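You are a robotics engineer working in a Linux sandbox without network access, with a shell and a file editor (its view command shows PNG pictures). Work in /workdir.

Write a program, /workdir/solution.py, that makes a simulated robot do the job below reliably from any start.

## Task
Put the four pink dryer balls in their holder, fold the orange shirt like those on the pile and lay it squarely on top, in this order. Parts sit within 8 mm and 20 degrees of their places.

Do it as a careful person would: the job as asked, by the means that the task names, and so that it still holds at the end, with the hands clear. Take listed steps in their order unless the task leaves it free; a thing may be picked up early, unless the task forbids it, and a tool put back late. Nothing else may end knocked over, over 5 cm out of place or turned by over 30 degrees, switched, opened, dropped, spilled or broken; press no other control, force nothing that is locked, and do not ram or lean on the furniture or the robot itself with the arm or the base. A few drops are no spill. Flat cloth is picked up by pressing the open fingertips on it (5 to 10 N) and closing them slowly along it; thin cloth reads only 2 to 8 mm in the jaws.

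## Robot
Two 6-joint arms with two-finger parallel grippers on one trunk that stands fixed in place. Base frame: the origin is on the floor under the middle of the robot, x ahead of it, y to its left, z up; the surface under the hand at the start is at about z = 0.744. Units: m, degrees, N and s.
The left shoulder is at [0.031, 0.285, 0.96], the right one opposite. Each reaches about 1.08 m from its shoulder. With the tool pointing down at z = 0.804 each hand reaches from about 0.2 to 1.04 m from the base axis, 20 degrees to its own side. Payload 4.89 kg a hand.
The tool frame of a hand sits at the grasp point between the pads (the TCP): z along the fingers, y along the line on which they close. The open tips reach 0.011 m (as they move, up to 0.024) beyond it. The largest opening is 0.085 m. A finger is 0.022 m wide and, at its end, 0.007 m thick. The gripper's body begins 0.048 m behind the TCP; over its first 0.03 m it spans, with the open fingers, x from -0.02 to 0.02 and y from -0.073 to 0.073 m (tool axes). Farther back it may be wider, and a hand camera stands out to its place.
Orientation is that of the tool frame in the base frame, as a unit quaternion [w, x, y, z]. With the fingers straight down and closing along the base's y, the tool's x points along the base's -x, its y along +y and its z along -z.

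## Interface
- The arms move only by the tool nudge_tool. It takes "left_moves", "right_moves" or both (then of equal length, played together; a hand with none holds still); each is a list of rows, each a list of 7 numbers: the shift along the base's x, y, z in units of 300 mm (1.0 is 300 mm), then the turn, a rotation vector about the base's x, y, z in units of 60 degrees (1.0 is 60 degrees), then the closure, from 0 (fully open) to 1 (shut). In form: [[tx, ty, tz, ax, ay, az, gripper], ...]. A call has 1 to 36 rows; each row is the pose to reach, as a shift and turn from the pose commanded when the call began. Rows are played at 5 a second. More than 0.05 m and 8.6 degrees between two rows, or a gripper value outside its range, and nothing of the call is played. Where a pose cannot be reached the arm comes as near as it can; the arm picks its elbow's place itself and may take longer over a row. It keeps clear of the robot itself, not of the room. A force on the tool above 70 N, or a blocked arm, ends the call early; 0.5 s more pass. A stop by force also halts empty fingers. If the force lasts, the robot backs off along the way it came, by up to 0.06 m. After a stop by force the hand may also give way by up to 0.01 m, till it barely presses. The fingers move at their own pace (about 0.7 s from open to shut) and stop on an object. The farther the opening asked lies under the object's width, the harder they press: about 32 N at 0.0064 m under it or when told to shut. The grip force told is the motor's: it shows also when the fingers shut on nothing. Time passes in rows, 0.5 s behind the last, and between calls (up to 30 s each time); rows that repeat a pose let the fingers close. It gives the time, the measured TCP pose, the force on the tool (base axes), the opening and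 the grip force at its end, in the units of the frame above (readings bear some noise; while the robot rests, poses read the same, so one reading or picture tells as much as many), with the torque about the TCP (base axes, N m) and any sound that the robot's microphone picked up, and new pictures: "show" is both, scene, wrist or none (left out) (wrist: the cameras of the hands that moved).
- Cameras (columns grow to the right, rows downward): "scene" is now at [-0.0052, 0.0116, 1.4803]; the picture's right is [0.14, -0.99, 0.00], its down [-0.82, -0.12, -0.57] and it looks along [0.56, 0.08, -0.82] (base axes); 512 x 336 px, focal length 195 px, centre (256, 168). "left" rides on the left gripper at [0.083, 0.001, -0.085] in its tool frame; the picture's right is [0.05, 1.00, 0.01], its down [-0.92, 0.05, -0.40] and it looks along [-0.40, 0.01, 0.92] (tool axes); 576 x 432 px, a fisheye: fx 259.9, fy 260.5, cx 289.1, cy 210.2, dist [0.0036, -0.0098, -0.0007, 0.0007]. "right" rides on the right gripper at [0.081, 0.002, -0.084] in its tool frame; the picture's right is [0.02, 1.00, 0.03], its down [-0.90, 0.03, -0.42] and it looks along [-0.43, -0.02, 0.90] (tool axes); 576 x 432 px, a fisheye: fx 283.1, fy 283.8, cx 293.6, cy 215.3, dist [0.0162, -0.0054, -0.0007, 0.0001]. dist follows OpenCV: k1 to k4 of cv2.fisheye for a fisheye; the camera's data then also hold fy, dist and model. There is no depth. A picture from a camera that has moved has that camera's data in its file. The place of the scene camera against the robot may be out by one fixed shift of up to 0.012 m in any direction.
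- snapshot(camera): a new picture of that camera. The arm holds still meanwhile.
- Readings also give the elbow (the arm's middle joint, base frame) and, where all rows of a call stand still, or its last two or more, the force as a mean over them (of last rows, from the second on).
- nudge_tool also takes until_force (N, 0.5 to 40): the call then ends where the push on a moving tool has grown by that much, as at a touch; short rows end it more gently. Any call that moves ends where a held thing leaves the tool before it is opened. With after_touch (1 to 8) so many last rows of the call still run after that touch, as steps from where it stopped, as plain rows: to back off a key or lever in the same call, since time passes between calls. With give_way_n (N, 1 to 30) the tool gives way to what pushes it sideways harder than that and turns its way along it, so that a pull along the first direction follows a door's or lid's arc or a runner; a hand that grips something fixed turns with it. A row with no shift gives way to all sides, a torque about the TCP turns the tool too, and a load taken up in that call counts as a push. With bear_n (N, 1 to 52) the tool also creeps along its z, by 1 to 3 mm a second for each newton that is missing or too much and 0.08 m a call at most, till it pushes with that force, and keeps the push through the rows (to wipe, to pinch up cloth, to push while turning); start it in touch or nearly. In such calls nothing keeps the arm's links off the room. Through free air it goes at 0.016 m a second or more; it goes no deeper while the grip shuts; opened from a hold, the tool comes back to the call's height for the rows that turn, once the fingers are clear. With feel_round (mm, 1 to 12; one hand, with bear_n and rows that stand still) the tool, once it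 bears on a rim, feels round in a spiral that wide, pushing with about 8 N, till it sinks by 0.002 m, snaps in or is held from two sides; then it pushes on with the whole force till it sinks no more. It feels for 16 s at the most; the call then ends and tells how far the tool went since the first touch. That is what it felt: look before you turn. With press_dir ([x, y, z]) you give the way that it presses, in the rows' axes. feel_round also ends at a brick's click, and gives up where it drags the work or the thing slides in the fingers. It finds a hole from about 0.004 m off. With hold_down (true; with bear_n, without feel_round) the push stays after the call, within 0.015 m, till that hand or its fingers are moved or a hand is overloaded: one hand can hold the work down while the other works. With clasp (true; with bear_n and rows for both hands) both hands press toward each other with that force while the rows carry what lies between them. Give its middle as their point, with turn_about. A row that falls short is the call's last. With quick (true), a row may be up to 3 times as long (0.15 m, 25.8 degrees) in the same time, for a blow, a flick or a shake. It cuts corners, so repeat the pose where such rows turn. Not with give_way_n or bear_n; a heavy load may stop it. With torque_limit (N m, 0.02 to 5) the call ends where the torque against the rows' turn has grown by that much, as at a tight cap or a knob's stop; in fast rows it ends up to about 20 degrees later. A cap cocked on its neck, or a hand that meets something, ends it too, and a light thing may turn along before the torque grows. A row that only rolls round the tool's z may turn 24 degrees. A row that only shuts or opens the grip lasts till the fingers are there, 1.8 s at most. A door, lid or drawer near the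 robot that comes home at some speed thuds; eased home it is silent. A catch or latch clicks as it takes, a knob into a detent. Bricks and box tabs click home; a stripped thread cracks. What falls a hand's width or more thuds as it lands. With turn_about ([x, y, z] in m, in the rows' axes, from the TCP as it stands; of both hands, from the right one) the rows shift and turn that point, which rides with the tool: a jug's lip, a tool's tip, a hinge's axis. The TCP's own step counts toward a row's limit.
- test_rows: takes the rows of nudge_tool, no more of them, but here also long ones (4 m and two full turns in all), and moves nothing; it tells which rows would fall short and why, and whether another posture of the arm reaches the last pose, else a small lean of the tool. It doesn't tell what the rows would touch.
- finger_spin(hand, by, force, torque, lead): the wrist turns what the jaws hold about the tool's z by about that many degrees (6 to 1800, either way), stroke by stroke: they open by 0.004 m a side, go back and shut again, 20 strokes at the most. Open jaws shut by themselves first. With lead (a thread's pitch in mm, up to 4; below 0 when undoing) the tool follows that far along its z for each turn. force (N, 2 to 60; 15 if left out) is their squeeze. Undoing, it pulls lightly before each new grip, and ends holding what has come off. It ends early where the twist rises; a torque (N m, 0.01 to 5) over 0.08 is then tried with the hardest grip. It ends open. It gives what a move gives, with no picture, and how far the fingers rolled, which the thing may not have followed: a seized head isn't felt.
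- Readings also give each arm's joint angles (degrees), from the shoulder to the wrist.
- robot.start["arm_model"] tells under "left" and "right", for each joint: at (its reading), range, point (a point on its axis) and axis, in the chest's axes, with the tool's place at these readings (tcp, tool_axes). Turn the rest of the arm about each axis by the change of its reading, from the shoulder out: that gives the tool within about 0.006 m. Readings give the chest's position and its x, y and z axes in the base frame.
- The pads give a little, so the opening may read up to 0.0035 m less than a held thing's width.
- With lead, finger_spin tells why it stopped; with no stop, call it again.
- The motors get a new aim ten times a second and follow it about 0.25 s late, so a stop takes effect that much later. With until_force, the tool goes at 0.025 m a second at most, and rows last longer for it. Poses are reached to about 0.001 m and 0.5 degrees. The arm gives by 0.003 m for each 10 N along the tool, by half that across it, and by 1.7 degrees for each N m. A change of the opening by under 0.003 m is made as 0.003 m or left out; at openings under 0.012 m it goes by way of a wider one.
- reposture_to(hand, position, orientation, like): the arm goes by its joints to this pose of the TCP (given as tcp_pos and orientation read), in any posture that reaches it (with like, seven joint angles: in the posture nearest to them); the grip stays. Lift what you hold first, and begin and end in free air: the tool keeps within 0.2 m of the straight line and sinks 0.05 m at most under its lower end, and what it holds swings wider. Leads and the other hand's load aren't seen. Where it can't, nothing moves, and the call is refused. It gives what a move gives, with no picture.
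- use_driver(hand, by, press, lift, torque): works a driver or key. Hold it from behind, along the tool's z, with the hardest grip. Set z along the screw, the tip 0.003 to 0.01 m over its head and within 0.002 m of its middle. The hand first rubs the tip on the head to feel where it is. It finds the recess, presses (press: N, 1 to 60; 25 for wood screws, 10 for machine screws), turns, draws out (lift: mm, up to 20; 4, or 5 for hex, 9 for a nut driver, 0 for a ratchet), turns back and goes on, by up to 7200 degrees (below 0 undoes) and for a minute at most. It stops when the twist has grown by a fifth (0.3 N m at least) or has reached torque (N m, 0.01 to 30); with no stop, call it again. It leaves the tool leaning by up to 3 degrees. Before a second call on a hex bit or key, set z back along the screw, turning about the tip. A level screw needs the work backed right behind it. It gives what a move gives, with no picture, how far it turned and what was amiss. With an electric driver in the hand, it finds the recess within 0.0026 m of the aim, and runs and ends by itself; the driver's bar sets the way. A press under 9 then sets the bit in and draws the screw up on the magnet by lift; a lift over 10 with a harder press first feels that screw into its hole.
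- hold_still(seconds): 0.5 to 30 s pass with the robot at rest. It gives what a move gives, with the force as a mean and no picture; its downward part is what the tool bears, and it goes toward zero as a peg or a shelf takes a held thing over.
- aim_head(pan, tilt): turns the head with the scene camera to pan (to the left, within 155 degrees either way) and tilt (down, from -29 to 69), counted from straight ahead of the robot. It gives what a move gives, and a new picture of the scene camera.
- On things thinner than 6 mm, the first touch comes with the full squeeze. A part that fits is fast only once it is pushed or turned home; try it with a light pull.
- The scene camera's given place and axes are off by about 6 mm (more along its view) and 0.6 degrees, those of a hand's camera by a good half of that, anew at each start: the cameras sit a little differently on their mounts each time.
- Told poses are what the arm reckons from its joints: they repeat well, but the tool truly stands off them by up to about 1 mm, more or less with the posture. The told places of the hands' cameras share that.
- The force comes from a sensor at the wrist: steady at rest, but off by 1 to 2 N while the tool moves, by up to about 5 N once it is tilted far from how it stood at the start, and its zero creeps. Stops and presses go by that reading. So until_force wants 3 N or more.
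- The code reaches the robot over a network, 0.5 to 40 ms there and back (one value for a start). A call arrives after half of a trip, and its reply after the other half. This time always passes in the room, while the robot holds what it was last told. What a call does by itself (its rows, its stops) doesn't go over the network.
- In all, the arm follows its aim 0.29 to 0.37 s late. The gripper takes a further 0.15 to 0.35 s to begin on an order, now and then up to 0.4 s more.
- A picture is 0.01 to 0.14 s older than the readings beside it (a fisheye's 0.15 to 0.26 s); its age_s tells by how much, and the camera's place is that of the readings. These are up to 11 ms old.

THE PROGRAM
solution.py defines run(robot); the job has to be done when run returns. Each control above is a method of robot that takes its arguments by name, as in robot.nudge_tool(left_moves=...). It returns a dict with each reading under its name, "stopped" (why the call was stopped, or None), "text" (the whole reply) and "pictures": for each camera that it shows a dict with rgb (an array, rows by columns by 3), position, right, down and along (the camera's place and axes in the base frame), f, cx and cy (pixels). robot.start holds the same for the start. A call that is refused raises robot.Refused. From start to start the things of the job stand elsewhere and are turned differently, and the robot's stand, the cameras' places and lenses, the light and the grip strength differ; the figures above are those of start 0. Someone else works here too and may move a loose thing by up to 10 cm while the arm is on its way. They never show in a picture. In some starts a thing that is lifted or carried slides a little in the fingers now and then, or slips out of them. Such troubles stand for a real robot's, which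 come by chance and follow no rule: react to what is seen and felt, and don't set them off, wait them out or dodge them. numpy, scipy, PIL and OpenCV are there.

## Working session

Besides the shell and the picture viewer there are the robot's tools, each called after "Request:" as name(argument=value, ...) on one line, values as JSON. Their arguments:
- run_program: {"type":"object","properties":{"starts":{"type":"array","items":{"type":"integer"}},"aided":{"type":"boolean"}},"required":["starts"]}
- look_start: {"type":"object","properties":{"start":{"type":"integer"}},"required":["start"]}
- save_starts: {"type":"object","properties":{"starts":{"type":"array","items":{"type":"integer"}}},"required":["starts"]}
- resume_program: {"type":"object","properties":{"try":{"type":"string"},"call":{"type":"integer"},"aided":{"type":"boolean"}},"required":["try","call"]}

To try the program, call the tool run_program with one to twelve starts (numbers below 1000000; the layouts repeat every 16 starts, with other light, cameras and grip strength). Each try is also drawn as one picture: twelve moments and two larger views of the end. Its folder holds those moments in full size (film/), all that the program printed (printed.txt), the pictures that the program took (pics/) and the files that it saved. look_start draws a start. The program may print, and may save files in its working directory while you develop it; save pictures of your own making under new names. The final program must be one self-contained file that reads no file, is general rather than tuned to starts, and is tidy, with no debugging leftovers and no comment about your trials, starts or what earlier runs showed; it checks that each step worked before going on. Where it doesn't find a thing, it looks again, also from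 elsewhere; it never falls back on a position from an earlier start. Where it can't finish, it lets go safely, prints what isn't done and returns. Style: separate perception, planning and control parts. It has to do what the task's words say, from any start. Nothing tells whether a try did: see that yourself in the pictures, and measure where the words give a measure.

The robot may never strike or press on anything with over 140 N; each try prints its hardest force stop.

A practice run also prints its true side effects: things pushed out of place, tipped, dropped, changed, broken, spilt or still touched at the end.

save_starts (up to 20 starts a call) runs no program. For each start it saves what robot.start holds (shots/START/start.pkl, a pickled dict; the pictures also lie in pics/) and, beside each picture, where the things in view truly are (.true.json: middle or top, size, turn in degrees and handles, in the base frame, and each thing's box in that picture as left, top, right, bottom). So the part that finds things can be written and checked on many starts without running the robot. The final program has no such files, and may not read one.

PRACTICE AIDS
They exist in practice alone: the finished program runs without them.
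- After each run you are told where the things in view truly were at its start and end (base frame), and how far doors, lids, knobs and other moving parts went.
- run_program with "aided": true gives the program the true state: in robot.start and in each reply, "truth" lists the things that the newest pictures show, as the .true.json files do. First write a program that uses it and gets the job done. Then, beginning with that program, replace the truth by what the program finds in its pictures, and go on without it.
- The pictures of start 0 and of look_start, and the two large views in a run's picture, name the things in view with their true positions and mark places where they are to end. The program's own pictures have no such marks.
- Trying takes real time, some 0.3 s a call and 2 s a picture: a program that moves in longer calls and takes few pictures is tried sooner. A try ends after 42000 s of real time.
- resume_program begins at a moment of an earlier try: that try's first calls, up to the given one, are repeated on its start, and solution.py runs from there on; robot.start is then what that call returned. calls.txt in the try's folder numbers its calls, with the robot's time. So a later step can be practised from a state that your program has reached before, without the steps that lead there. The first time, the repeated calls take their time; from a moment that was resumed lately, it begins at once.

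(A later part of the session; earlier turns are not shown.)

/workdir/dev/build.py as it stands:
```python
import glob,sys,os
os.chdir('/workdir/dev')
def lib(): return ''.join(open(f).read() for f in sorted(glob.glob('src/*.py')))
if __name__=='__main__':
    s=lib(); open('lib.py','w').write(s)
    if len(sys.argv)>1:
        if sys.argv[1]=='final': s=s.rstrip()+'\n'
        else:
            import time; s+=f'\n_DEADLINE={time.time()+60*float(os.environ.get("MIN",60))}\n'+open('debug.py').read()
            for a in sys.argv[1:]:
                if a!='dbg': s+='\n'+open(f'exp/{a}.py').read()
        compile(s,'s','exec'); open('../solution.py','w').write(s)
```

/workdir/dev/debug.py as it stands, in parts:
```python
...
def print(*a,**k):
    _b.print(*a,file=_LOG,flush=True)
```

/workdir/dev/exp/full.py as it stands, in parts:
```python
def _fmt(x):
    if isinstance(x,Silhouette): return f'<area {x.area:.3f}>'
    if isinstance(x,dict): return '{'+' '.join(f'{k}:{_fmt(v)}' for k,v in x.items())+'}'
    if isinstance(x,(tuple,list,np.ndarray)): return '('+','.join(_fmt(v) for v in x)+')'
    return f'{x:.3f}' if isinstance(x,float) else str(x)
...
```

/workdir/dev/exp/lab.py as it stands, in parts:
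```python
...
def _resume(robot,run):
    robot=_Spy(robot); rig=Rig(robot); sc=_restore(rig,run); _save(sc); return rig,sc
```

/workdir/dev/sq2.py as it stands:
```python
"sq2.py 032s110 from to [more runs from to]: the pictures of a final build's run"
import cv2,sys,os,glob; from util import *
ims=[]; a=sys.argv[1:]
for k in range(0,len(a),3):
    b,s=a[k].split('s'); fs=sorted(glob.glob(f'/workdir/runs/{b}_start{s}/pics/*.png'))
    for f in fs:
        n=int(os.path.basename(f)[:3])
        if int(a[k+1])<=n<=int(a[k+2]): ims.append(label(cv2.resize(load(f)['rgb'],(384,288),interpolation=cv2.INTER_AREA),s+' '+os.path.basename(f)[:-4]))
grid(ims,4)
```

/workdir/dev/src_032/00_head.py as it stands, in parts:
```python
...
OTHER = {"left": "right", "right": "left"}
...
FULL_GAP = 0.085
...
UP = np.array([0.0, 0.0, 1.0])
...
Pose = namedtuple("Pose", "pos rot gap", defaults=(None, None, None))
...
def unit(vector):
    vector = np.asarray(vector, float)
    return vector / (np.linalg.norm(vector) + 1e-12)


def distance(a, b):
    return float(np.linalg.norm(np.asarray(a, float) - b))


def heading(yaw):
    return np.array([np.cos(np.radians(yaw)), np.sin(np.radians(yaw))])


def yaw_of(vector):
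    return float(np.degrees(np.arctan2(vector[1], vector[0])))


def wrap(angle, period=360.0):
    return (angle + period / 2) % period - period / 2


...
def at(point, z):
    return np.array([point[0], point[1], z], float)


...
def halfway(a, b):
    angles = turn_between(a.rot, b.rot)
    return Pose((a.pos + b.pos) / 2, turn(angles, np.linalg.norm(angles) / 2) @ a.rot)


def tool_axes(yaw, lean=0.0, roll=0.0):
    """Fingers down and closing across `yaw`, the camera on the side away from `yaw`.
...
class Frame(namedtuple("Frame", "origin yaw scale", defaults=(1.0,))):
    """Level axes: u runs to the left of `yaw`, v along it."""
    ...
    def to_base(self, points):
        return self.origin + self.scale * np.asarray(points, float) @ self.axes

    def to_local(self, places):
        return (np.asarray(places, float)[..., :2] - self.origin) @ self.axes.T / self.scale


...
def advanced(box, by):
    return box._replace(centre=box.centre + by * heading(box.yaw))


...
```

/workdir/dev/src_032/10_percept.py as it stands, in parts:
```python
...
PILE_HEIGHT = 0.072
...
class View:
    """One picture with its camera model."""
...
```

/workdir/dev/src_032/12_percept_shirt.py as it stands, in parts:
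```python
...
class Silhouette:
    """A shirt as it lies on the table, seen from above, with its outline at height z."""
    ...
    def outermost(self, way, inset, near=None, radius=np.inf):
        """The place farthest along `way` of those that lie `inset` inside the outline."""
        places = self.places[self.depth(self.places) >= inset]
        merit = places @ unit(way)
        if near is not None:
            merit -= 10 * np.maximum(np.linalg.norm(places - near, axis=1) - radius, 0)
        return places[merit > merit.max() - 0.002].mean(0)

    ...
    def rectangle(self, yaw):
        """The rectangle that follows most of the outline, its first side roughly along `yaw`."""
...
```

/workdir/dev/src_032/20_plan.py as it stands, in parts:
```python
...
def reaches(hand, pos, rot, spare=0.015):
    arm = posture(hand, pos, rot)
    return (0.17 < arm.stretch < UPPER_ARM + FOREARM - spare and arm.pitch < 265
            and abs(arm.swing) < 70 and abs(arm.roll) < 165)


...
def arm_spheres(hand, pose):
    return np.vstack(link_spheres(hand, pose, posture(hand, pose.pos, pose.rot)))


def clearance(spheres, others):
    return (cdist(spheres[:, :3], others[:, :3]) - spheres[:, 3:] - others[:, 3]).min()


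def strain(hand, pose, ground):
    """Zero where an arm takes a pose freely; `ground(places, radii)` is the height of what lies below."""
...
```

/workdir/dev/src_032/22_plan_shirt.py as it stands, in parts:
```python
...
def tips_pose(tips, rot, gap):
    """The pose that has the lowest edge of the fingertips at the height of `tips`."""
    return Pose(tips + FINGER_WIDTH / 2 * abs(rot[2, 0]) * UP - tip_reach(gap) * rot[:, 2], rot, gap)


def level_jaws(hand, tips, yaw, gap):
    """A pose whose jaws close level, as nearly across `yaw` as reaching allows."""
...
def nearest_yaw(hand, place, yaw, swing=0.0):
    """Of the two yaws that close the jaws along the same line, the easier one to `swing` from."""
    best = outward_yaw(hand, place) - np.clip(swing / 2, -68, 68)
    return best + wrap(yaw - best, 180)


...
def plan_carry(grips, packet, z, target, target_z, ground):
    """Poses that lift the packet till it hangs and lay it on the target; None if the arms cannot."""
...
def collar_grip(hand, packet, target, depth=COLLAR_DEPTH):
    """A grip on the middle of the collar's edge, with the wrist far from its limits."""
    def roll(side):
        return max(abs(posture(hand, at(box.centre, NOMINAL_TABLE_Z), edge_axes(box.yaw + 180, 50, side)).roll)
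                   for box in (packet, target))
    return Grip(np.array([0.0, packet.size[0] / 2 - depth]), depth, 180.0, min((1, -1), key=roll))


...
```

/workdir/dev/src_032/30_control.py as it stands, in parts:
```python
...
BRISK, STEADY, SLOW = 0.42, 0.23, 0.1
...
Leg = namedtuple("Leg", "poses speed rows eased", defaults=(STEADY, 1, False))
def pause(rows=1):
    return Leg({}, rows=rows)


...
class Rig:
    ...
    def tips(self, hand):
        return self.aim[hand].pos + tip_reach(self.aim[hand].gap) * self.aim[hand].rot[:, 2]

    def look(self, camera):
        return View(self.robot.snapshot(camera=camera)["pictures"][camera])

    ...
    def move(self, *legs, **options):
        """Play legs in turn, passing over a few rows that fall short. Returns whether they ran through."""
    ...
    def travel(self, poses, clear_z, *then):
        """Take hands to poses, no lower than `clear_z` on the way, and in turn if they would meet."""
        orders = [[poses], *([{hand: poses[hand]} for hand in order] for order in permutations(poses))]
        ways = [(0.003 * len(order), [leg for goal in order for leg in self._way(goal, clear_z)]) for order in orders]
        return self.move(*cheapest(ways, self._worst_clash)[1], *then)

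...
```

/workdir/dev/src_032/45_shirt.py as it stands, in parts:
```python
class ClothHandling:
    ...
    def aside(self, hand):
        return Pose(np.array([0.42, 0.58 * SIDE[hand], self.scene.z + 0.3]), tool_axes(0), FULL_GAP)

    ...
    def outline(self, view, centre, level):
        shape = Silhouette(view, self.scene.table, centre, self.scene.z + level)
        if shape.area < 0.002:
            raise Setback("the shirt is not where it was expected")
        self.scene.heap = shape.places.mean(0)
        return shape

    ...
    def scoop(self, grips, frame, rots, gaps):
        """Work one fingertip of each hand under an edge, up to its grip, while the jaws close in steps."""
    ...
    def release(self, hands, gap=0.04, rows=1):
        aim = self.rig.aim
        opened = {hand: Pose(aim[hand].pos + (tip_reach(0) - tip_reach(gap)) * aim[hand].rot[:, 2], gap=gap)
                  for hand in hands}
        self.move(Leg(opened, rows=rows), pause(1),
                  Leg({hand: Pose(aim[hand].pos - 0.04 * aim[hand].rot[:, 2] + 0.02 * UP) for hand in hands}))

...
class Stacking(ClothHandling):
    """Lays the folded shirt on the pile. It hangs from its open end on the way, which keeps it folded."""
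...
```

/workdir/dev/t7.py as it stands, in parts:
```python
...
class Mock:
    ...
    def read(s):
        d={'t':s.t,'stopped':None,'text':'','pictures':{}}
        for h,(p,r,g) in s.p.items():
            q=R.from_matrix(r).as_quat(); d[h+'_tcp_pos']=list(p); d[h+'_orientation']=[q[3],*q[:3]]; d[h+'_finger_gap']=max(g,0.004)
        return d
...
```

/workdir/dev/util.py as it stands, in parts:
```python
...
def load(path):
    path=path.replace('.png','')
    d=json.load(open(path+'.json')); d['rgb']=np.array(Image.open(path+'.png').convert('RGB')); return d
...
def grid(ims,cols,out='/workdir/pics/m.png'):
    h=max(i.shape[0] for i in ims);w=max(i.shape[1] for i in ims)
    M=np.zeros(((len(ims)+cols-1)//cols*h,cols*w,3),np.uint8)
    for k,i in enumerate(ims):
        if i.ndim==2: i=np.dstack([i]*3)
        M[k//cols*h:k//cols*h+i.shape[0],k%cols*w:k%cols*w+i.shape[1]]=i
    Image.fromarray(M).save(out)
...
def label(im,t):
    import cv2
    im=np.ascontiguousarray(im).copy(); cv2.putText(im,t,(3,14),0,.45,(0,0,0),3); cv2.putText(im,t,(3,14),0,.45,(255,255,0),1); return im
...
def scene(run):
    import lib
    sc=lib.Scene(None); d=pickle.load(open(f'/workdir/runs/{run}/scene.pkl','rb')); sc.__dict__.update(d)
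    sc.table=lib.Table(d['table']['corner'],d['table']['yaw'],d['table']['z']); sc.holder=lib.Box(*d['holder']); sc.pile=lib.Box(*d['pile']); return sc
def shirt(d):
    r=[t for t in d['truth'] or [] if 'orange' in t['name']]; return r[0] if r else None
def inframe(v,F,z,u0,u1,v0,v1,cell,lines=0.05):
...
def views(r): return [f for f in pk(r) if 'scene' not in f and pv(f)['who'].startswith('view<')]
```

```bash
cd /workdir/dev && grep -l "collar_grip\|Grip(" exp/*.py; for f in $(ls -t exp/e*.py | head -4); do echo "--- $f"; cat $f; done
```

```text
exp/col.py
exp/e14.py
exp/full.py
--- exp/e29.py
def _lab(robot):
    rig,sc=_resume(robot,'024_start68'); st=Stacking(rig,sc); pile=sc.pile; F=Frame(pile.centre,pile.yaw)
    def look(tag):
        shape,p=st.packet(pile,PILE_HEIGHT); t=rig.robot.shirt; L=F.to_local(shape.outline)
        g=max([x for x in rig.robot.truth if 'folded' in x['name']] or [t],key=lambda x:x['centre'][2])
        print('LOOK',tag,rig.robot.n,_fmt(F.to_local(p.centre)),_fmt(p.size),'skew %.1f'%wrap(p.yaw-pile.yaw),_fmt(L.min(0)),_fmt(L.max(0)),'true',_fmt(F.to_local(t['centre'])),'top %.3f'%(t['top_z']-sc.z-.071),'pile',_fmt(F.to_local(g['centre'])))
        return p
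    p=look('start')
    z=sc.z+PILE_HEIGHT; h='right'
    def drag(u,v,d,level,gap,shut=None):
        rot=level_jaws(h,at(F.to_base([u,v]),z),nearest_yaw(h,pile.centre,pile.yaw),gap).rot
        P=lambda dv,dz,g:{h:tips_pose(at(F.to_base([u+dv*d[0],v+dv*d[1]]),z+level+dz),rot,g)}
        st.travel(P(0,.05,gap),Leg(P(0,0,gap),.08),pause(2))
        g=gap if shut is None else shut
        if shut is not None: st.move(Leg(P(0,0,g),rows=2))
        rig.move(Leg(P(1,0 if shut is None else .004,g),.03,eased=True),pause(2))
        if shut is not None: st.move(Leg(P(1,.003,gap),rows=2),pause(1))
        st.move(Leg(P(1,.05,gap),.12))
    drag(-.005,.068,(0,.012),-.002,.05); look('hem -2')
    drag(-.005,.070,(.012,0),-.007,.05); look('hem -7 left')
    drag(-.005,.066,(0,.015),-.001,.02,0.0); look('pinch')
--- exp/e26.py
def _lab(robot):
    rig,sc=_resume(robot,'024_start68'); st=Stacking(rig,sc); pile=sc.pile
    un=Unfolding(rig,sc); sc.heap=pile.centre
    shape=un._find_shirt()
    un._take_body(shape); un._take_cuffs('left',0.6); un.put_down()
    print('LOOK',pile,st.look_at_pile())
--- exp/e25.py
def _lab(robot):
    rig,sc=_resume(robot,'024_start68'); st=Stacking(rig,sc); pile=sc.pile; F=Frame(pile.centre,pile.yaw)
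    def look(tag):
        shape,p=st.packet(pile,PILE_HEIGHT); t=rig.robot.shirt; L=F.to_local(shape.outline)
        g=max([x for x in rig.robot.truth if 'folded' in x['name']] or [t],key=lambda x:x['centre'][2])
        print('LOOK',tag,rig.robot.n,_fmt(F.to_local(p.centre)),_fmt(p.size),'skew %.1f'%wrap(p.yaw-pile.yaw),_fmt(L.min(0)),_fmt(L.max(0)),'true',_fmt(F.to_local(t['centre'])),'top %.3f'%(t['top_z']-sc.z-.071),'pile',_fmt(F.to_local(g['centre'])))
        return L
    look('start')
    st.press([F.to_base([(.025,-.01),(.05,-.01)])],pile.yaw+90,.07,PILE_HEIGHT+.010); look('pull lead 25')
    st.press([F.to_base([(-.065,-.01),(-.04,-.01)])],pile.yaw+90,.07,PILE_HEIGHT+.010); L=look('pull trail 25')
    e=L[:,0].max()
    st.press([F.to_base([(e+.018,0),(e-.006,0)])],pile.yaw+90,.08,PILE_HEIGHT+.002); L=look('push back 17')
    e=L[:,0].min()
    st.press([F.to_base([(e-.018,0),(e+.012,0)])],pile.yaw+90,.08,PILE_HEIGHT-.002); L=look('push left 23')
--- exp/e14.py
def _piles(rig,F): 
    t=rig.robot.shirt; print('PILES',[t['centre'] for t in rig.robot.truth if 'shirt' in t['name']][:2],sorted((F.to_local(np.array(t['corners']))*1000).round().tolist(),key=yaw_of),(F.to_local(t['neck'])*1000).round())
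def _lab(robot):
    rig,sc=_resume(robot,'019_start61'); self=S=Stacking(rig,sc); F=Frame(sc.pile.centre,sc.pile.yaw); G=Frame(F.to_base([-.007,-.012]),F.yaw)
    hand='right'; rot=tool_axes(nearest_yaw(hand,F.origin,F.yaw)); z=sc.z+.071
    P=lambda u,v,h,g:{hand:tips_pose(at(G.to_base([u,v]),z+h),rot,g)}
    _pat(self,[G.to_base(p) for p in ((.05,-.035),(.02,-.03),(-.02,-.03),(-.05,-.025),(0,-.025))],.071,0,.03,.014,F.yaw+90); _stereo(self,F,0,.071,'pat1'); _piles(rig,F)
    for sd in (-1,1):
        S.travel(P(sd*.05,.025,.06,0),Leg(P(sd*.05,.025,.006,0),.08),pause(1),Leg(P(sd*.07,.062,.003,0),.05),pause(1),Leg(P(sd*.07,.062,.06,0),.1))
    _stereo(self,F,0,.071,'corners'); _piles(rig,F)
    _pat(self,[G.to_base(p) for p in ((.025,-.025),(-.025,-.025),(0,-.025))],.071,0,.03,.02,F.yaw+90); _stereo(self,F,0,.071,'pat2'); _piles(rig,F)
    for v in (-.005,-.03,-.055):
        g=Grip(np.array([.045,v]),0,90,1); L=lambda h:{hand:grip_pose(hand,g,G,z+h,0.0,sc.ground,54)}
        print('STRAIN',strain(hand,L(.016)[hand],sc.ground),L(.016)[hand].rot[2].round(2))
        if strain(hand,L(.016)[hand],sc.ground)>0: continue
        S.travel(L(.06),Leg(L(.016),.08),pause(2),Leg(L(.06),.1))
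    _stereo(self,F,0,.071,'bar')
    stack_flaw(*S.packet(sc.pile,PILE_HEIGHT),sc.pile); _piles(rig,F)
```

```bash
cd /workdir/dev && cat exp/col.py; grep -h "PILES\|STEREO" ../runs/022_start61/log.txt; grep -l "collar_grip" ../runs/*/log.txt; cat > t30.py <<'E'
import cv2,sys,glob,os; from util import *; from lib import *
ims=[]
for lg in sorted(glob.glob('/workdir/runs/*/log.txt')):
    r=lg.split('/')[-2]; s=int(r.split('start')[1])
    if s%16!=1 or int(r[:3])<14: continue
    try: sc=scene(r)
    except Exception as e: continue
    for f in [f for f in views(r) if 'packet' in pv(f)['who']]:
        d=pv(f); t=shirt(d)
        if not t: continue
        on=distance(t['centre'][:2],sc.pile.centre)<.1
        F=Frame(sc.pile.centre,sc.pile.yaw) if on else Frame(np.array(t['centre'][:2]),yaw_of(np.subtract(t['neck'],t['centre'])))
        im,px=inframe(View(d['pic']),F,sc.z+.014+.073*on,-.13,.13,-.13,.13,.0009,0)
        ims.append(label(im,r+' '+os.path.basename(f)[:4]))
grid(ims,6)
E
python3 t30.py
```

```text
def run(robot):
    rig=Rig(robot); rng=np.random.default_rng(START); data=[]; tests=[]
    ground=lambda p,r:0.9
    def pair(c,yaw,half,ang,gap):
        F=Frame(c[:2],yaw)
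        return {h:tips_pose(g.tip(F,c[2]),g.axes(F,*ang[h][:2]),gap) for h in HANDS for g in [Grip(np.array([SIDE[h]*half,0]),-90*SIDE[h],-SIDE[h],ang[h][2])]}
    def clear(P): return cdist(*(np.vstack(arm_links(*it)) for it in P.items())).min()
    def play(*legs):
        rows=rig._rows(legs)
        while rows:
            if rig._play(rows[:36],{}) or rig.reading['stopped'] or 'out of reach' in rig.reading['text']: return False
            rows=rows[36:]
        return True
    def note(): data.append(({h:tuple(rig.measured(h)) for h in HANDS},{h:rig.reading[h+'_joint angles'] for h in HANDS},[l for l in rig.reading['text'].split('\n') if 'reach' in l or 'stopped' in l]))
    home={h:Pose(np.array([.55,.3*SIDE[h],1.12]),tool_axes(0),0.0) for h in HANDS}
    play(Leg(home)); _pickle.dump(robot.start['arm_model'],open('arm.pkl','wb'))
    t0=_time.time()
    while _time.time()<t0+170:
        h=HANDS[rng.integers(2)]; pos=np.array([rng.uniform(.15,.5),rng.uniform(-.3,.7)*SIDE[h],rng.uniform(.75,1.3)])
        P=Pose(pos,tool_axes(rng.uniform(-70,70),rng.uniform(-40,40),rng.uniform(-60,60)),0.)
        a=posture(h,*P[:2])
        if not reaches(h,*P[:2]) or (a.stretch>.3 and pos[0]>.3): continue
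        rows=[r[h] for r in rig._rows([Leg({h:P},BRISK,30)])][:36]; s=rig.aim[h]
        r=robot.test_rows(**{h+'_moves':[[*((p.pos-s.pos)/.3).tolist(),*(turn_between(s.rot,p.rot)/60).tolist(),1.0] for p in rows]})
        tests.append((h,[tuple(p) for p in rows],r['text']))
    _pickle.dump(tests,open('tests.pkl','wb'))
    while _time.time()<t0+660:
        c=np.array([rng.uniform(.38,.8),rng.uniform(-.6,.6),rng.choice([1.0,1.0,1.05,1.25])]); out=yaw_of(c-[.06,0,0]); gap=rng.choice([0,.036])
        ang={h:(rng.uniform(0,60),rng.uniform(-30,45),rng.uniform(-15,30)*SIDE[h]) for h in HANDS}
        A=pair(c,out,.2,{h:(25,10,0) for h in HANDS},gap); B=pair(c,out+rng.uniform(-110,110),rng.uniform(.05,.13),ang,gap)
        if not .07<clear(B)<.19 or clear(A)<.22 or max(strain(*it,ground) for P in(A,B) for it in P.items())>0: continue
        if not play(Leg(A,BRISK)): note(); rig.move(Leg(home)); continue
        play(Leg(B,.2)); note()
        if not play(Leg(A)):
            note()
            for h in HANDS:
                try: rig.reading=robot.reposture_to(hand=h,position=home[h].pos.tolist(),orientation=[0,0,1,0]); rig.aim[h]=rig.measured(h)
                except robot.Refused: pass
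            rig.move(Leg(home))
        _pickle.dump(data,open('data.pkl','wb'))
STEREO pat1 10 top 42 mean 14
PILES [[0.492, -0.529, 0.822], [0.515, -0.5, 0.796]] [[-97.0, -77.0], [68.0, -100.0], [71.0, 54.0], [-67.0, 78.0]] [-5. 56.]
STEREO corners 21 top 42 mean 11
PILES [[0.502, -0.529, 0.819], [0.517, -0.5, 0.793]] [[-104.0, -65.0], [58.0, -97.0], [74.0, 61.0], [-69.0, 84.0]] [-10.  71.]
STEREO pat2 31 top 40 mean 11
PILES [[0.501, -0.529, 0.819], [0.517, -0.5, 0.793]] [[-104.0, -66.0], [58.0, -97.0], [74.0, 61.0], [-69.0, 84.0]] [-10.  71.]
STEREO bar 43 top 39 mean 10
PILES [[0.501, -0.53, 0.818], [0.517, -0.5, 0.793]] [[-104.0, -67.0], [58.0, -99.0], [73.0, 61.0], [-69.0, 83.0]] [-10.  71.]
../runs/011_start1/log.txt
../runs/011_start12/log.txt
../runs/011_start3/log.txt
../runs/011_start4/log.txt
../runs/012_start17/log.txt
../runs/014_start33/log.txt
../runs/015_start49/log.txt
../runs/015_start65/log.txt
../runs/024_start81/log.txt
../runs/028_start97/log.txt
```

View /workdir/pics/m.png

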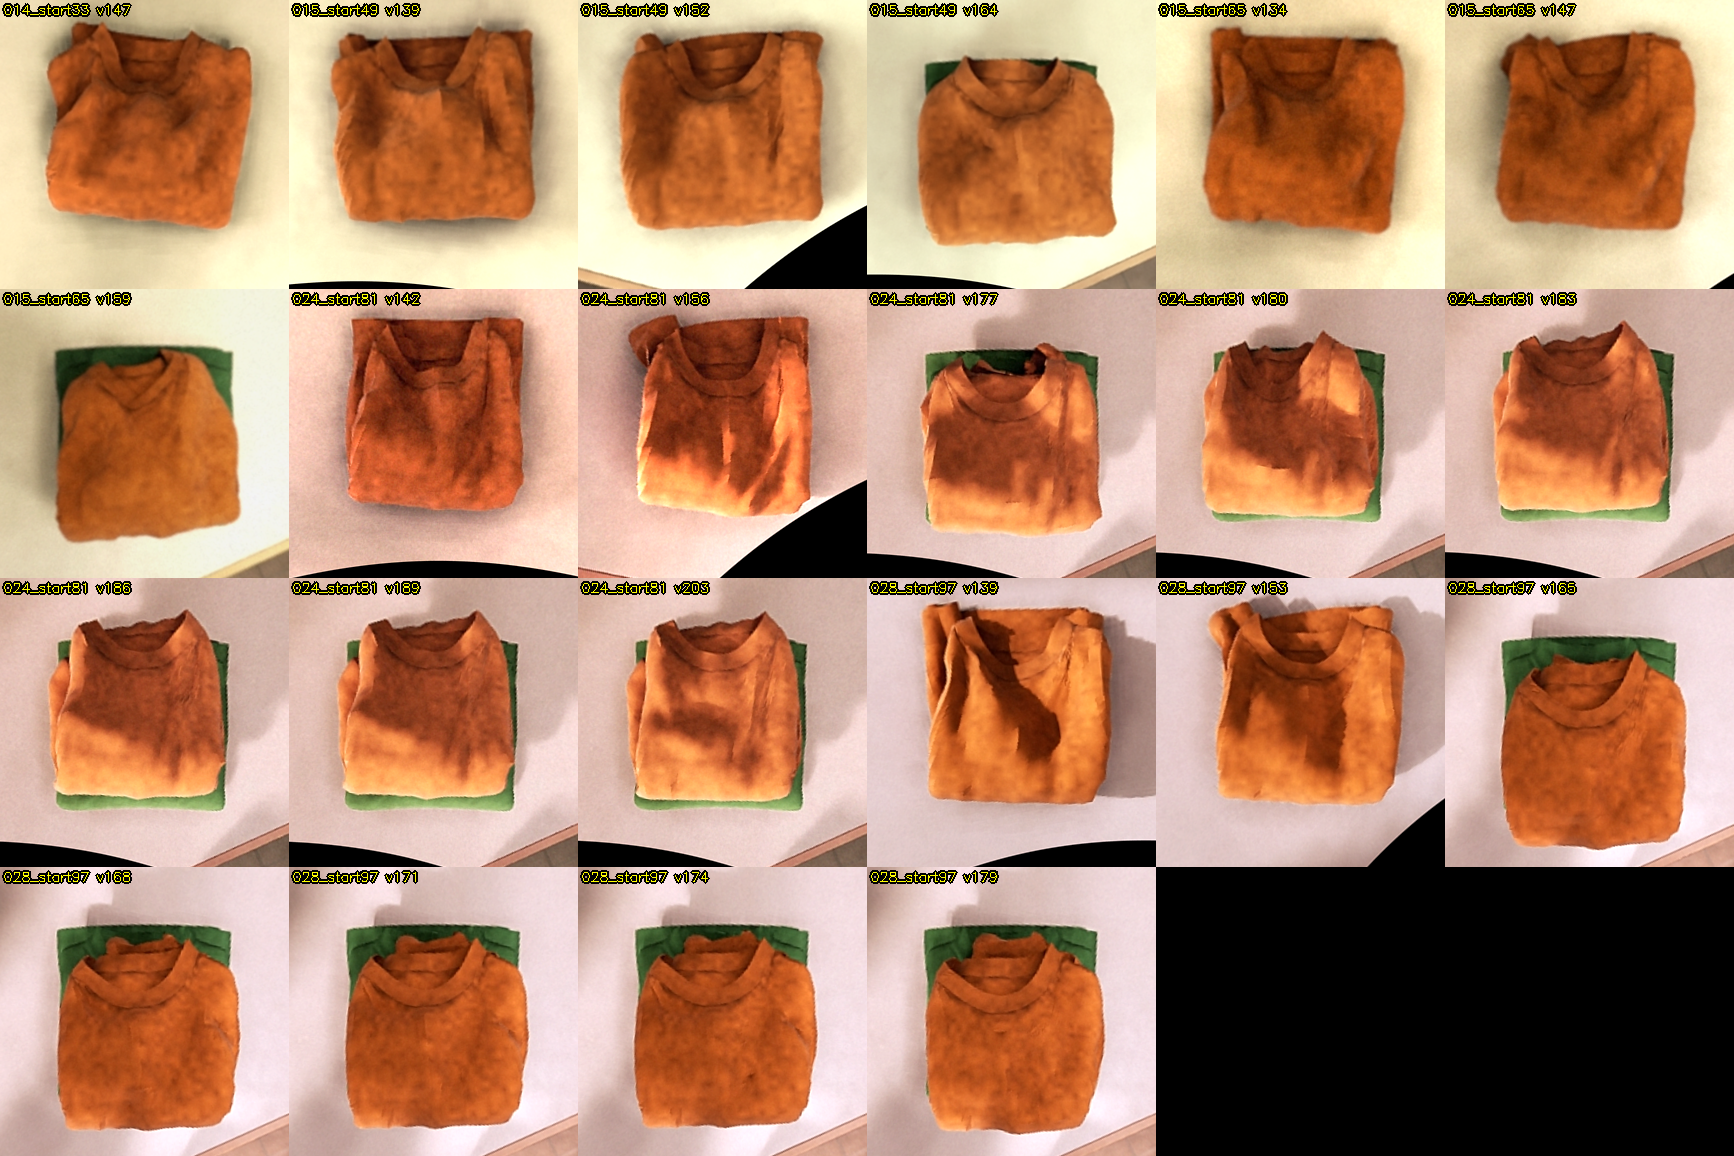

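```bash
cd /workdir/dev && grep -h "LOOK" ../runs/029_start68/log.txt ../runs/030_start68/log.txt ../runs/031_start68/log.txt; grep -h "drag" ../runs/031_start68/log.txt | cut -c1-170; wc -l exp/e[3-9].py exp/e1[0-3].py; grep -n -i "fold end\|spine\|carry\|lift" exp/e[3-9].py exp/e1[0-3].py | cut -c1-170 | head -20; sed -n 135,174p ../runs/032_start113/calls.txt | tr '\n' ';'
```

```text
LOOK start 2 (-0.018,0.000) (0.176,0.195) skew -4.6 (-0.117,-0.096) (0.088,0.094) true (-0.010,-0.009) top 0.048 pile (0.002,0.007)
LOOK 90 0.005 5 (-0.010,-0.000) (0.178,0.189) skew -2.9 (-0.107,-0.095) (0.088,0.096) true (-0.004,-0.011) top 0.042 pile (0.003,0.008)
LOOK 180 0.007 8 (-0.010,-0.006) (0.186,0.184) skew -3.5 (-0.106,-0.104) (0.086,0.093) true (-0.005,-0.019) top 0.037 pile (0.002,0.006)
LOOK 0 0.005 11 (-0.011,-0.004) (0.182,0.185) skew -3.9 (-0.107,-0.102) (0.086,0.095) true (-0.005,-0.017) top 0.034 pile (0.002,0.007)
LOOK 0 0.002 14 (-0.012,-0.002) (0.179,0.184) skew -4.7 (-0.108,-0.100) (0.085,0.096) true (-0.005,-0.013) top 0.033 pile (0.002,0.008)
LOOK 180 0.002 17 (-0.013,-0.007) (0.186,0.181) skew -3.7 (-0.106,-0.105) (0.083,0.093) true (-0.006,-0.021) top 0.032 pile (0.002,0.006)
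LOOK start 2 (-0.018,0.000) (0.176,0.195) skew -4.6 (-0.117,-0.096) (0.088,0.094) true (-0.010,-0.009) top 0.048 pile (0.002,0.007)
LOOK hem -2 7 (-0.018,0.002) (0.172,0.193) skew -4.5 (-0.116,-0.092) (0.087,0.095) true (-0.009,-0.006) top 0.047 pile (0.001,0.009)
LOOK hem -7 left 12 (-0.016,0.003) (0.169,0.192) skew -3.9 (-0.113,-0.089) (0.089,0.095) true (-0.008,-0.005) top 0.046 pile (0.003,0.009)
LOOK pinch 19 (-0.017,0.004) (0.169,0.192) skew -4.0 (-0.113,-0.089) (0.088,0.095) true (-0.008,-0.005) top 0.046 pile (0.003,0.009)
[3] drag<_lab<run rows=11q dt=2.9 t=359.3 real=20 l:[0.42,0.58,1.048] F[-0.7,0.8,-0.6] g85.3 r:[0.7,-0.437,0.839] F[0.5,0.2,1.2] g50.4 
[4] drag<_lab<run rows=6 dt=1.8 t=361.1 real=43 r:[0.706,-0.446,0.838] F[0.2,0.3,0.4] g50.4 
[5] drag<_lab<run rows=3 dt=1.2 t=362.3 real=56 r:[0.706,-0.446,0.889] F[-0.1,-0.5,0.1] g50.4 
[8] drag<_lab<run rows=11q dt=2.9 t=367.2 real=80 l:[0.42,0.58,1.048] F[-0.4,0.0,-0.1] g85.3 r:[0.701,-0.438,0.834] F[0.4,-0.3,2.5] g50.4 
[9] drag<_lab<run rows=6 dt=1.8 t=369.0 real=108 r:[0.71,-0.431,0.834] F[-0.8,-1.0,0.1] g50.4 
[10] drag<_lab<run rows=3 dt=1.2 t=370.2 real=123 r:[0.71,-0.431,0.884] F[0.1,-0.5,0.1] g50.4 
[13] drag<_lab<run rows=10q dt=2.7 t=374.9 real=143 l:[0.42,0.58,1.048] F[-0.2,-0.1,-0.4] g85.3 r:[0.699,-0.435,0.843] F[-0.1,-0.3,0.0] g19.5 
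[14] drag<_lab<run rows=2 dt=10.6 t=385.5 real=243 r:[0.699,-0.435,0.843] F[-0.3,-0.3,0.0] g0.0 
[15] drag<_lab<run rows=7 dt=2.0 t=387.5 real=258 r:[0.707,-0.446,0.847] F[0.2,0.0,1.0] g0.0 
[16] drag<_lab<run rows=3 dt=1.9 t=389.4 real=263 r:[0.707,-0.446,0.846] F[0.1,-0.2,1.2] g19.9 
[17] drag<_lab<run rows=2 dt=1.0 t=390.4 real=266 r:[0.707,-0.446,0.893] F[0.0,0.0,-0.5] g19.9 
   57 exp/e3.py
   27 exp/e4.py
   86 exp/e5.py
   61 exp/e6.py
   31 exp/e7.py
   44 exp/e8.py
   18 exp/e9.py
   24 exp/e10.py
   14 exp/e11.py
   15 exp/e12.py
   15 exp/e13.py
  392 total
exp/e6.py:33:def carry(robot,rig,sc,U,F):
exp/e6.py:61:    halve(robot,rig,sc,U,F); carry(robot,rig,sc,U,F)
135 283.1 s nudge_tool;136 289.0 s nudge_tool;137 290.5 s nudge_tool;138 297.6 s nudge_tool;139 299.6 s nudge_tool;140 303.7 s nudge_tool;141 303.7 s snapshot;142 307.2 s nudge_tool;143 307.2 s snapshot;144 314.2 s nudge_tool;145 315.9 s nudge_tool;146 317.6 s nudge_tool;147 323.6 s nudge_tool;148 329.3 s nudge_tool;149 333.5 s nudge_tool;150 336.2 s nudge_tool;151 339.7 s nudge_tool;152 344.0 s nudge_tool;153 346.4 s nudge_tool;154 349.9 s nudge_tool;155 349.9 s snapshot;156 353.0 s nudge_tool;157 354.5 s nudge_tool;158 356.2 s nudge_tool;159 357.9 s nudge_tool;160 363.6 s nudge_tool;161 367.5 s nudge_tool;162 375.4 s nudge_tool;163 377.6 s nudge_tool;164 381.9 s nudge_tool;165 384.6 s nudge_tool;166 387.3 s nudge_tool;167 387.3 s snapshot;168 395.3 s nudge_tool;169 403.2 s nudge_tool;170 405.1 s nudge_tool;171 407.4 s nudge_tool;172 407.4 s snapshot;173 409.9 s nudge_tool;174 409.9 s snapshot;
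```

```bash
cd /workdir/dev && cat > exp/one.py <<'E'
def _watch(rig,sc,hand,target,others,prefer=None,dist=0.26):
    best=None
    for yaw in range(-180,180,10):
        for back in np.arange(dist,0.5,0.03):
            for h in (0.06,0.12):
                for lean in (40,55):
                    rot=tool_axes(yaw,lean); P=Pose(target+at(-back*heading(yaw),h)-rot@[.082,0,-.085],rot,FULL_GAP)
                    c=back+.3*h+(0 if prefer is None else abs(wrap(yaw-prefer,180))/300)
                    if best and c>=best[0]: continue
                    if reaches(hand,*P[:2]) and strain(hand,P,sc.ground)==0 and all(clearance(arm_spheres(hand,P),arm_spheres(OTHER[hand],o))>.05 for o in others): best=(c,P,yaw,back)
    print('WATCH',best and best[2:]); return best and best[1]
def _report(st,tag):
    sc,rig=st.scene,st.rig; pile=sc.pile; F=Frame(pile.centre,pile.yaw)
    shape,p=st.packet(pile,PILE_HEIGHT); t=rig.robot.shirt; L=F.to_local(shape.outline)
    g=max([x for x in rig.robot.truth if 'folded' in x['name']] or [t],key=lambda x:x['centre'][2])
    print('LOOK',tag,rig.robot.n,_fmt(F.to_local(p.centre)),_fmt(p.size),'skew %.1f'%wrap(p.yaw-pile.yaw),_fmt(L.min(0)),_fmt(L.max(0)),'fill %.2f'%(shape.area/np.prod(np.ptp(L,axis=0)+.002)),'true',_fmt(F.to_local(t['centre'])),'top %.3f'%(t['top_z']-sc.z-.071),'pile',_fmt(F.to_local(g['centre'])),sorted((F.to_local(np.array(t['corners']))*1000).round().tolist(),key=yaw_of))
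    return shape,p
E
cat > exp/e33.py <<'E'
def _lab(robot):
    rig,sc=_resume(robot,'028_start97'); self=st=Stacking(rig,sc); hand='right'
    v=rig.look('right'); t=rig.robot.shirt; c=np.array(t['centre'][:2])
    packet=st.outline(v,c,.014).rectangle(yaw_of(np.subtract(t['neck'],t['centre']))); pile=sc.pile; F=Frame(pile.centre,pile.yaw)
    carry=plan_carry({hand:collar_grip(hand,packet,pile)},packet,sc.z,advanced(pile,.023),sc.z+PILE_HEIGHT,sc.ground)
    self.scoop(carry.grips,Frame(packet.centre,packet.yaw),carry.rots,(0.08,0.06,0.042,0.024)); rig.look('right')
    self.move(*[Leg(p,SLOW) for p in carry.rising])
    W=_watch(rig,sc,'left',rig.tips(hand)-.06*UP,[rig.aim[hand]],packet.yaw)
    if W: rig.move(Leg({'left':W},BRISK),pause(2)); rig.look('left')
    rig.look('right')
    rig.move(Leg({'left':st.aside('left')},BRISK))
    self.move(*[Leg(p) for p in carry.crossing],pause(1))
    W=_watch(rig,sc,'left',at(pile.centre,sc.z+.12),[p[hand] for p in carry.laying])
    if W: rig.move(Leg({'left':W},BRISK),pause(2)); rig.look('left')
    a,b,c=[p[hand] for p in carry.laying]
    for p in (a,halfway(a,b),b,halfway(b,c),c):
        self.move(Leg({hand:p},.08)); rig.look('left'); rig.look('right')
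    o,w,r=carry.leaving
    self.move(Leg(o,.03),pause(1),Leg(w,.06),Leg(r,.15))
    shape,p=_report(st,'laid')
    z=sc.z+PILE_HEIGHT
    for side in (1,-1):
        way=unit([side,1]@F.axes); spot=shape.outermost(way,0.016); goal=F.to_base(np.array([side,1])*(pile.size[::-1]/2-.018))
        print('CORNER',_fmt(F.to_local(spot)),_fmt(F.to_local(goal)))
        if (goal-spot)@way<.008: continue
        rot=level_jaws(hand,at(spot,z),nearest_yaw(hand,spot,yaw_of(way)),.03).rot
        P=lambda q,dz,g:{hand:tips_pose(at(q,z+dz),rot,g)}
        st.travel(P(spot,.05,.03),Leg(P(spot,-.004,.03),.07),pause(1),Leg(P(spot,-.003,0.0),rows=3))
        rig.move(Leg(P((spot+goal)/2,.012,0.0),.04),Leg(P(goal+.004*way,.004,0.0),.04))
        st.release([hand],.025)
        shape,p=_report(st,f'corner {side}')
E
cat > t31.py <<'E'
from util import *; from lib import *
exec(open('exp/one.py').read())
sc=scene('028_start97'); v=View(load('../runs/032_start113/pics/188_right')); sh=Silhouette(v,sc.table,v.pos[:2],sc.z+.014)
packet=sh.rectangle(-45); print(packet,sc.pile); hand='right'; pile=sc.pile
carry=plan_carry({hand:collar_grip(hand,packet,pile)},packet,sc.z,advanced(pile,.023),sc.z+PILE_HEIGHT,sc.ground)
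print(carry.grips)
for p in carry.rising+carry.laying: print(p[hand].pos.round(3),np.degrees(np.arcsin(p[hand].rot[2,1::-1])).round())
_watch(None,sc,'left',carry.rising[-1][hand].pos-.08*UP,[carry.rising[-1][hand]],packet.yaw)
_watch(None,sc,'left',at(pile.centre,sc.z+.12),[p[hand] for p in carry.laying])
E
python3 t31.py; MIN=150 python3 build.py pre full lab labrun one e33
```

```text
Box(centre=array([ 0.71124144, -0.24285182]), size=array([0.17402396, 0.16948556]), yaw=np.float64(-33.5024448179628)) Box(centre=array([ 0.27051248, -0.73909318]), size=array([0.1713293 , 0.16726048]), yaw=np.float64(-62.130045412213235))
{'right': Grip(place=array([0.        , 0.03901198]), depth=0.048, inward=180.0, camera_side=1, slew=0.0)}
[ 0.72  -0.248  0.822] [30. -0.]
[ 0.633 -0.191  0.985] [10. -0.]
[ 0.238 -0.677  0.96 ] [10. -0.]
[ 0.286 -0.768  0.894] [30. -0.]
[ 0.305 -0.804  0.839] [50.  0.]
WATCH (-30, np.float64(0.26))
WATCH (-120, np.float64(0.3500000000000001))
```

Request:
resume_program(try="032_start113", call=155, aided=true)

```text
start 113: the program ran to its end; ended at 440 s after 44 calls; force stops 0; side effects: none; picture: runs/033_start113/film.png
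truly, at the start (base frame, m): ball holder middle [0.713, -0.719, 0.749], turned 107.0 degrees; dryer ball middle [0.573, -0.56, 0.761], turned -115.0 degrees; dryer ball middle [0.373, -0.556, 0.761], turned 138.0 degrees; dryer ball middle [0.481, -0.599, 0.761], turned -22.0 degrees; dryer ball middle [0.409, -0.36, 0.761], turned -51.0 degrees; orange toddler shirt middle [0.709, -0.17, 0.76], its own corners (two of the hem, then the upper outer ends) [[0.644, -0.11, 0.738], [0.707, -0.07, 0.739], [0.787, -0.132, 0.739], [0.717, -0.237, 0.738]], the middle of its top edge [0.796, -0.181, 0.752], 20% lying open; folded toddler shirt middle [0.274, -0.743, 0.796]; folded toddler shirt middle [0.28, -0.741, 0.772]; folded toddler shirt middle [0.271, -0.739, 0.748]
truly, at the end (base frame, m): ball holder middle [0.713, -0.719, 0.749], turned 107.0 degrees; dryer ball middle [0.753, -0.735, 0.765], turned -120.0 degrees; dryer ball middle [0.695, -0.758, 0.765], turned -177.0 degrees; dryer ball middle [0.736, -0.686, 0.765], turned -13.0 degrees; dryer ball middle [0.68, -0.702, 0.765], turned -66.0 degrees; orange toddler shirt middle [0.267, -0.734, 0.825], its own corners (two of the hem, then the upper outer ends) [[0.277, -0.698, 0.824], [0.264, -0.797, 0.814], [0.266, -0.789, 0.822], [0.297, -0.785, 0.818]], the middle of its top edge [0.289, -0.807, 0.804], 18% lying open; folded toddler shirt middle [0.275, -0.744, 0.792]; folded toddler shirt middle [0.28, -0.741, 0.769]; folded toddler shirt middle [0.272, -0.739, 0.747]
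```

```bash
cd /workdir/dev; grep -v "   >" ../runs/033_start113/log.txt | cut -c1-230; python3 sq2.py 033s113 1 60
```

```text
[2] scoop<_lab<run rows=10q dt=3.2 t=353.1 real=2550 cpu=0.4 l:[0.42,0.58,1.036] F[-0.1,0.0,-0.3] g84.7 r:[0.773,-0.284,0.78] F[-0.5,-0.2,0.3] g81.1 
[3] scoop<_lab<run rows=2 dt=1.5 t=354.6 real=2573 r:[0.767,-0.28,0.777] F[0.1,-0.2,1.0] g60.0 
[4] scoop<_lab<run rows=3 dt=1.7 t=356.3 real=2608 r:[0.759,-0.274,0.773] F[0.5,-0.9,1.8] g42.0 
[5] scoop<_lab<run rows=3 dt=6.1 t=362.4 real=2720 r:[0.749,-0.268,0.767] F[0.6,-0.6,1.0] g23.9 
[6] scoop<_lab<run rows=1 dt=5.7 t=368.1 real=2834 r:[0.749,-0.268,0.767] F[0.0,-0.3,-0.8] g7.6 
[8] _lab<run<<module> rows=16 dt=4.0 t=372.1 real=2891 r:[0.633,-0.192,0.986] F[0.3,0.3,-1.2] g7.2 
WATCH (-30, np.float64(0.26))
[9] _lab<run<<module> rows=11q dt=2.9 t=375.0 real=2925 l:[0.506,-0.118,0.948] F[0.6,1.1,-2.9] g84.7 
[12] _lab<run<<module> rows=9q dt=2.6 t=377.6 real=2958 l:[0.419,0.579,1.036] F[0.2,-0.4,-0.4] g84.7 
[13] _lab<run<<module> rows=36 dt=8.0 t=385.6 real=3049 r:[0.257,-0.653,0.985] F[0.3,0.7,-1.0] g6.8 
[14] _lab<run<<module> rows=7 dt=2.0 t=387.6 real=3079 r:[0.237,-0.677,0.986] F[0.0,0.7,-1.2] g6.8 
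WATCH (-120, np.float64(0.3500000000000001))
[15] _lab<run<<module> rows=16q dt=4.1 t=391.7 real=3144 l:[0.387,-0.537,0.933] F[-1.6,3.0,-6.7] g84.7 
[17] _lab<run<<module> rows=2 dt=1.2 t=392.9 real=3162 r:[0.238,-0.677,0.96] F[0.1,0.6,-0.4] g6.8 
[20] _lab<run<<module> rows=4 dt=1.6 t=394.5 real=3188 r:[0.262,-0.723,0.928] F[-0.4,0.7,-0.4] g6.8 
[23] _lab<run<<module> rows=4 dt=1.6 t=396.1 real=3216 r:[0.286,-0.769,0.894] F[-0.9,0.7,-1.0] g6.8 
[26] _lab<run<<module> rows=4 dt=1.6 t=397.7 real=3246 r:[0.296,-0.787,0.866] F[-1.1,0.7,-0.3] g6.8 
[29] _lab<run<<module> rows=4 dt=1.7 t=399.4 real=3277 r:[0.305,-0.805,0.839] F[-1.7,0.7,-0.6] g6.8 
[32] _lab<run<<module> rows=10 dt=2.8 t=402.2 real=3304 r:[0.331,-0.852,0.912] F[-1.3,0.0,-1.6] g35.5 
[33] view<packet<_report rows=16q dt=4.0 t=406.2 real=3306 l:[0.419,0.58,1.036] F[0.3,0.2,-0.1] g84.7 r:[0.283,-0.792,1.005] F[0.2,0.3,0.1] g85.1 
LOOK laid 34 (-0.001,-0.009) (0.156,0.161) skew 4.9 (-0.091,-0.092) (0.079,0.085) fill 0.80 true (-0.000,-0.017) top 0.056 pile (0.001,0.005) [[-81.0, -70.0], [67.0, -80.0], [44.0, 73.0], [-49.0, 86.0]]
CORNER (0.042,0.051) (0.066,0.068)
[35] _lab<run<<module> rows=13q dt=13.6 t=419.8 real=3465 l:[0.42,0.58,1.036] F[0.0,0.2,0.0] g84.7 r:[0.332,-0.765,0.83] F[0.4,0.7,0.9] g2.5 
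[36] _lab<run<<module> rows=6 dt=1.9 t=421.7 real=3491 r:[0.364,-0.77,0.837] F[-0.6,0.5,0.8] g2.5 
[37] release<_lab<run rows=4 dt=2.1 t=423.8 real=3517 r:[0.364,-0.77,0.896] F[0.0,0.4,-0.6] g25.6 
[38] view<packet<_report rows=7q dt=2.1 t=425.9 real=3518 l:[0.42,0.58,1.036] F[-0.3,-0.1,-0.4] g84.7 r:[0.282,-0.792,1.005] F[0.3,0.5,0.0] g85.1 
LOOK corner 1 39 (0.005,0.000) (0.161,0.155) skew 1.6 (-0.081,-0.086) (0.088,0.095) fill 0.79 true (0.007,-0.009) top 0.053 pile (0.002,0.006) [[-76.0, -52.0], [73.0, -73.0], [74.0, 77.0], [-39.0, 91.0]]
CORNER (-0.034,0.070) (-0.066,0.068)
[40] _lab<run<<module> rows=11q dt=8.5 t=434.4 real=3624 l:[0.42,0.58,1.036] F[-0.2,0.1,0.1] g84.7 r:[0.274,-0.817,0.83] F[0.5,0.4,1.4] g3.6 
[41] _lab<run<<module> rows=6 dt=1.9 t=436.3 real=3660 r:[0.243,-0.834,0.837] F[0.7,1.0,0.3] g3.6 
[42] release<_lab<run rows=4 dt=1.9 t=438.2 real=3687 r:[0.244,-0.834,0.897] F[0.2,1.1,0.0] g24.3 
[43] view<packet<_report rows=5q dt=1.7 t=439.9 real=3689 l:[0.42,0.58,1.036] F[0.1,0.1,-0.3] g84.7 r:[0.283,-0.792,1.005] F[0.0,0.5,-0.7] g85.1 
LOOK corner -1 44 (-0.006,0.000) (0.158,0.156) skew -1.1 (-0.089,-0.083) (0.080,0.091) fill 0.80 true (-0.001,-0.006) top 0.054 pile (0.002,0.006) [[-80.0, -58.0], [70.0, -65.0], [42.0, 86.0], [-82.0, 89.0]]Traceback (most recent call last):
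  File "/workdir/dev/sq2.py", line 9, in <module>
    grid(ims,4)
    ~~~~^^^^^^^
  File "/workdir/dev/util.py", line 13, in grid
    h=max(i.shape[0] for i in ims);w=max(i.shape[1] for i in ims)
ValueError: max() iterable argument is empty
```

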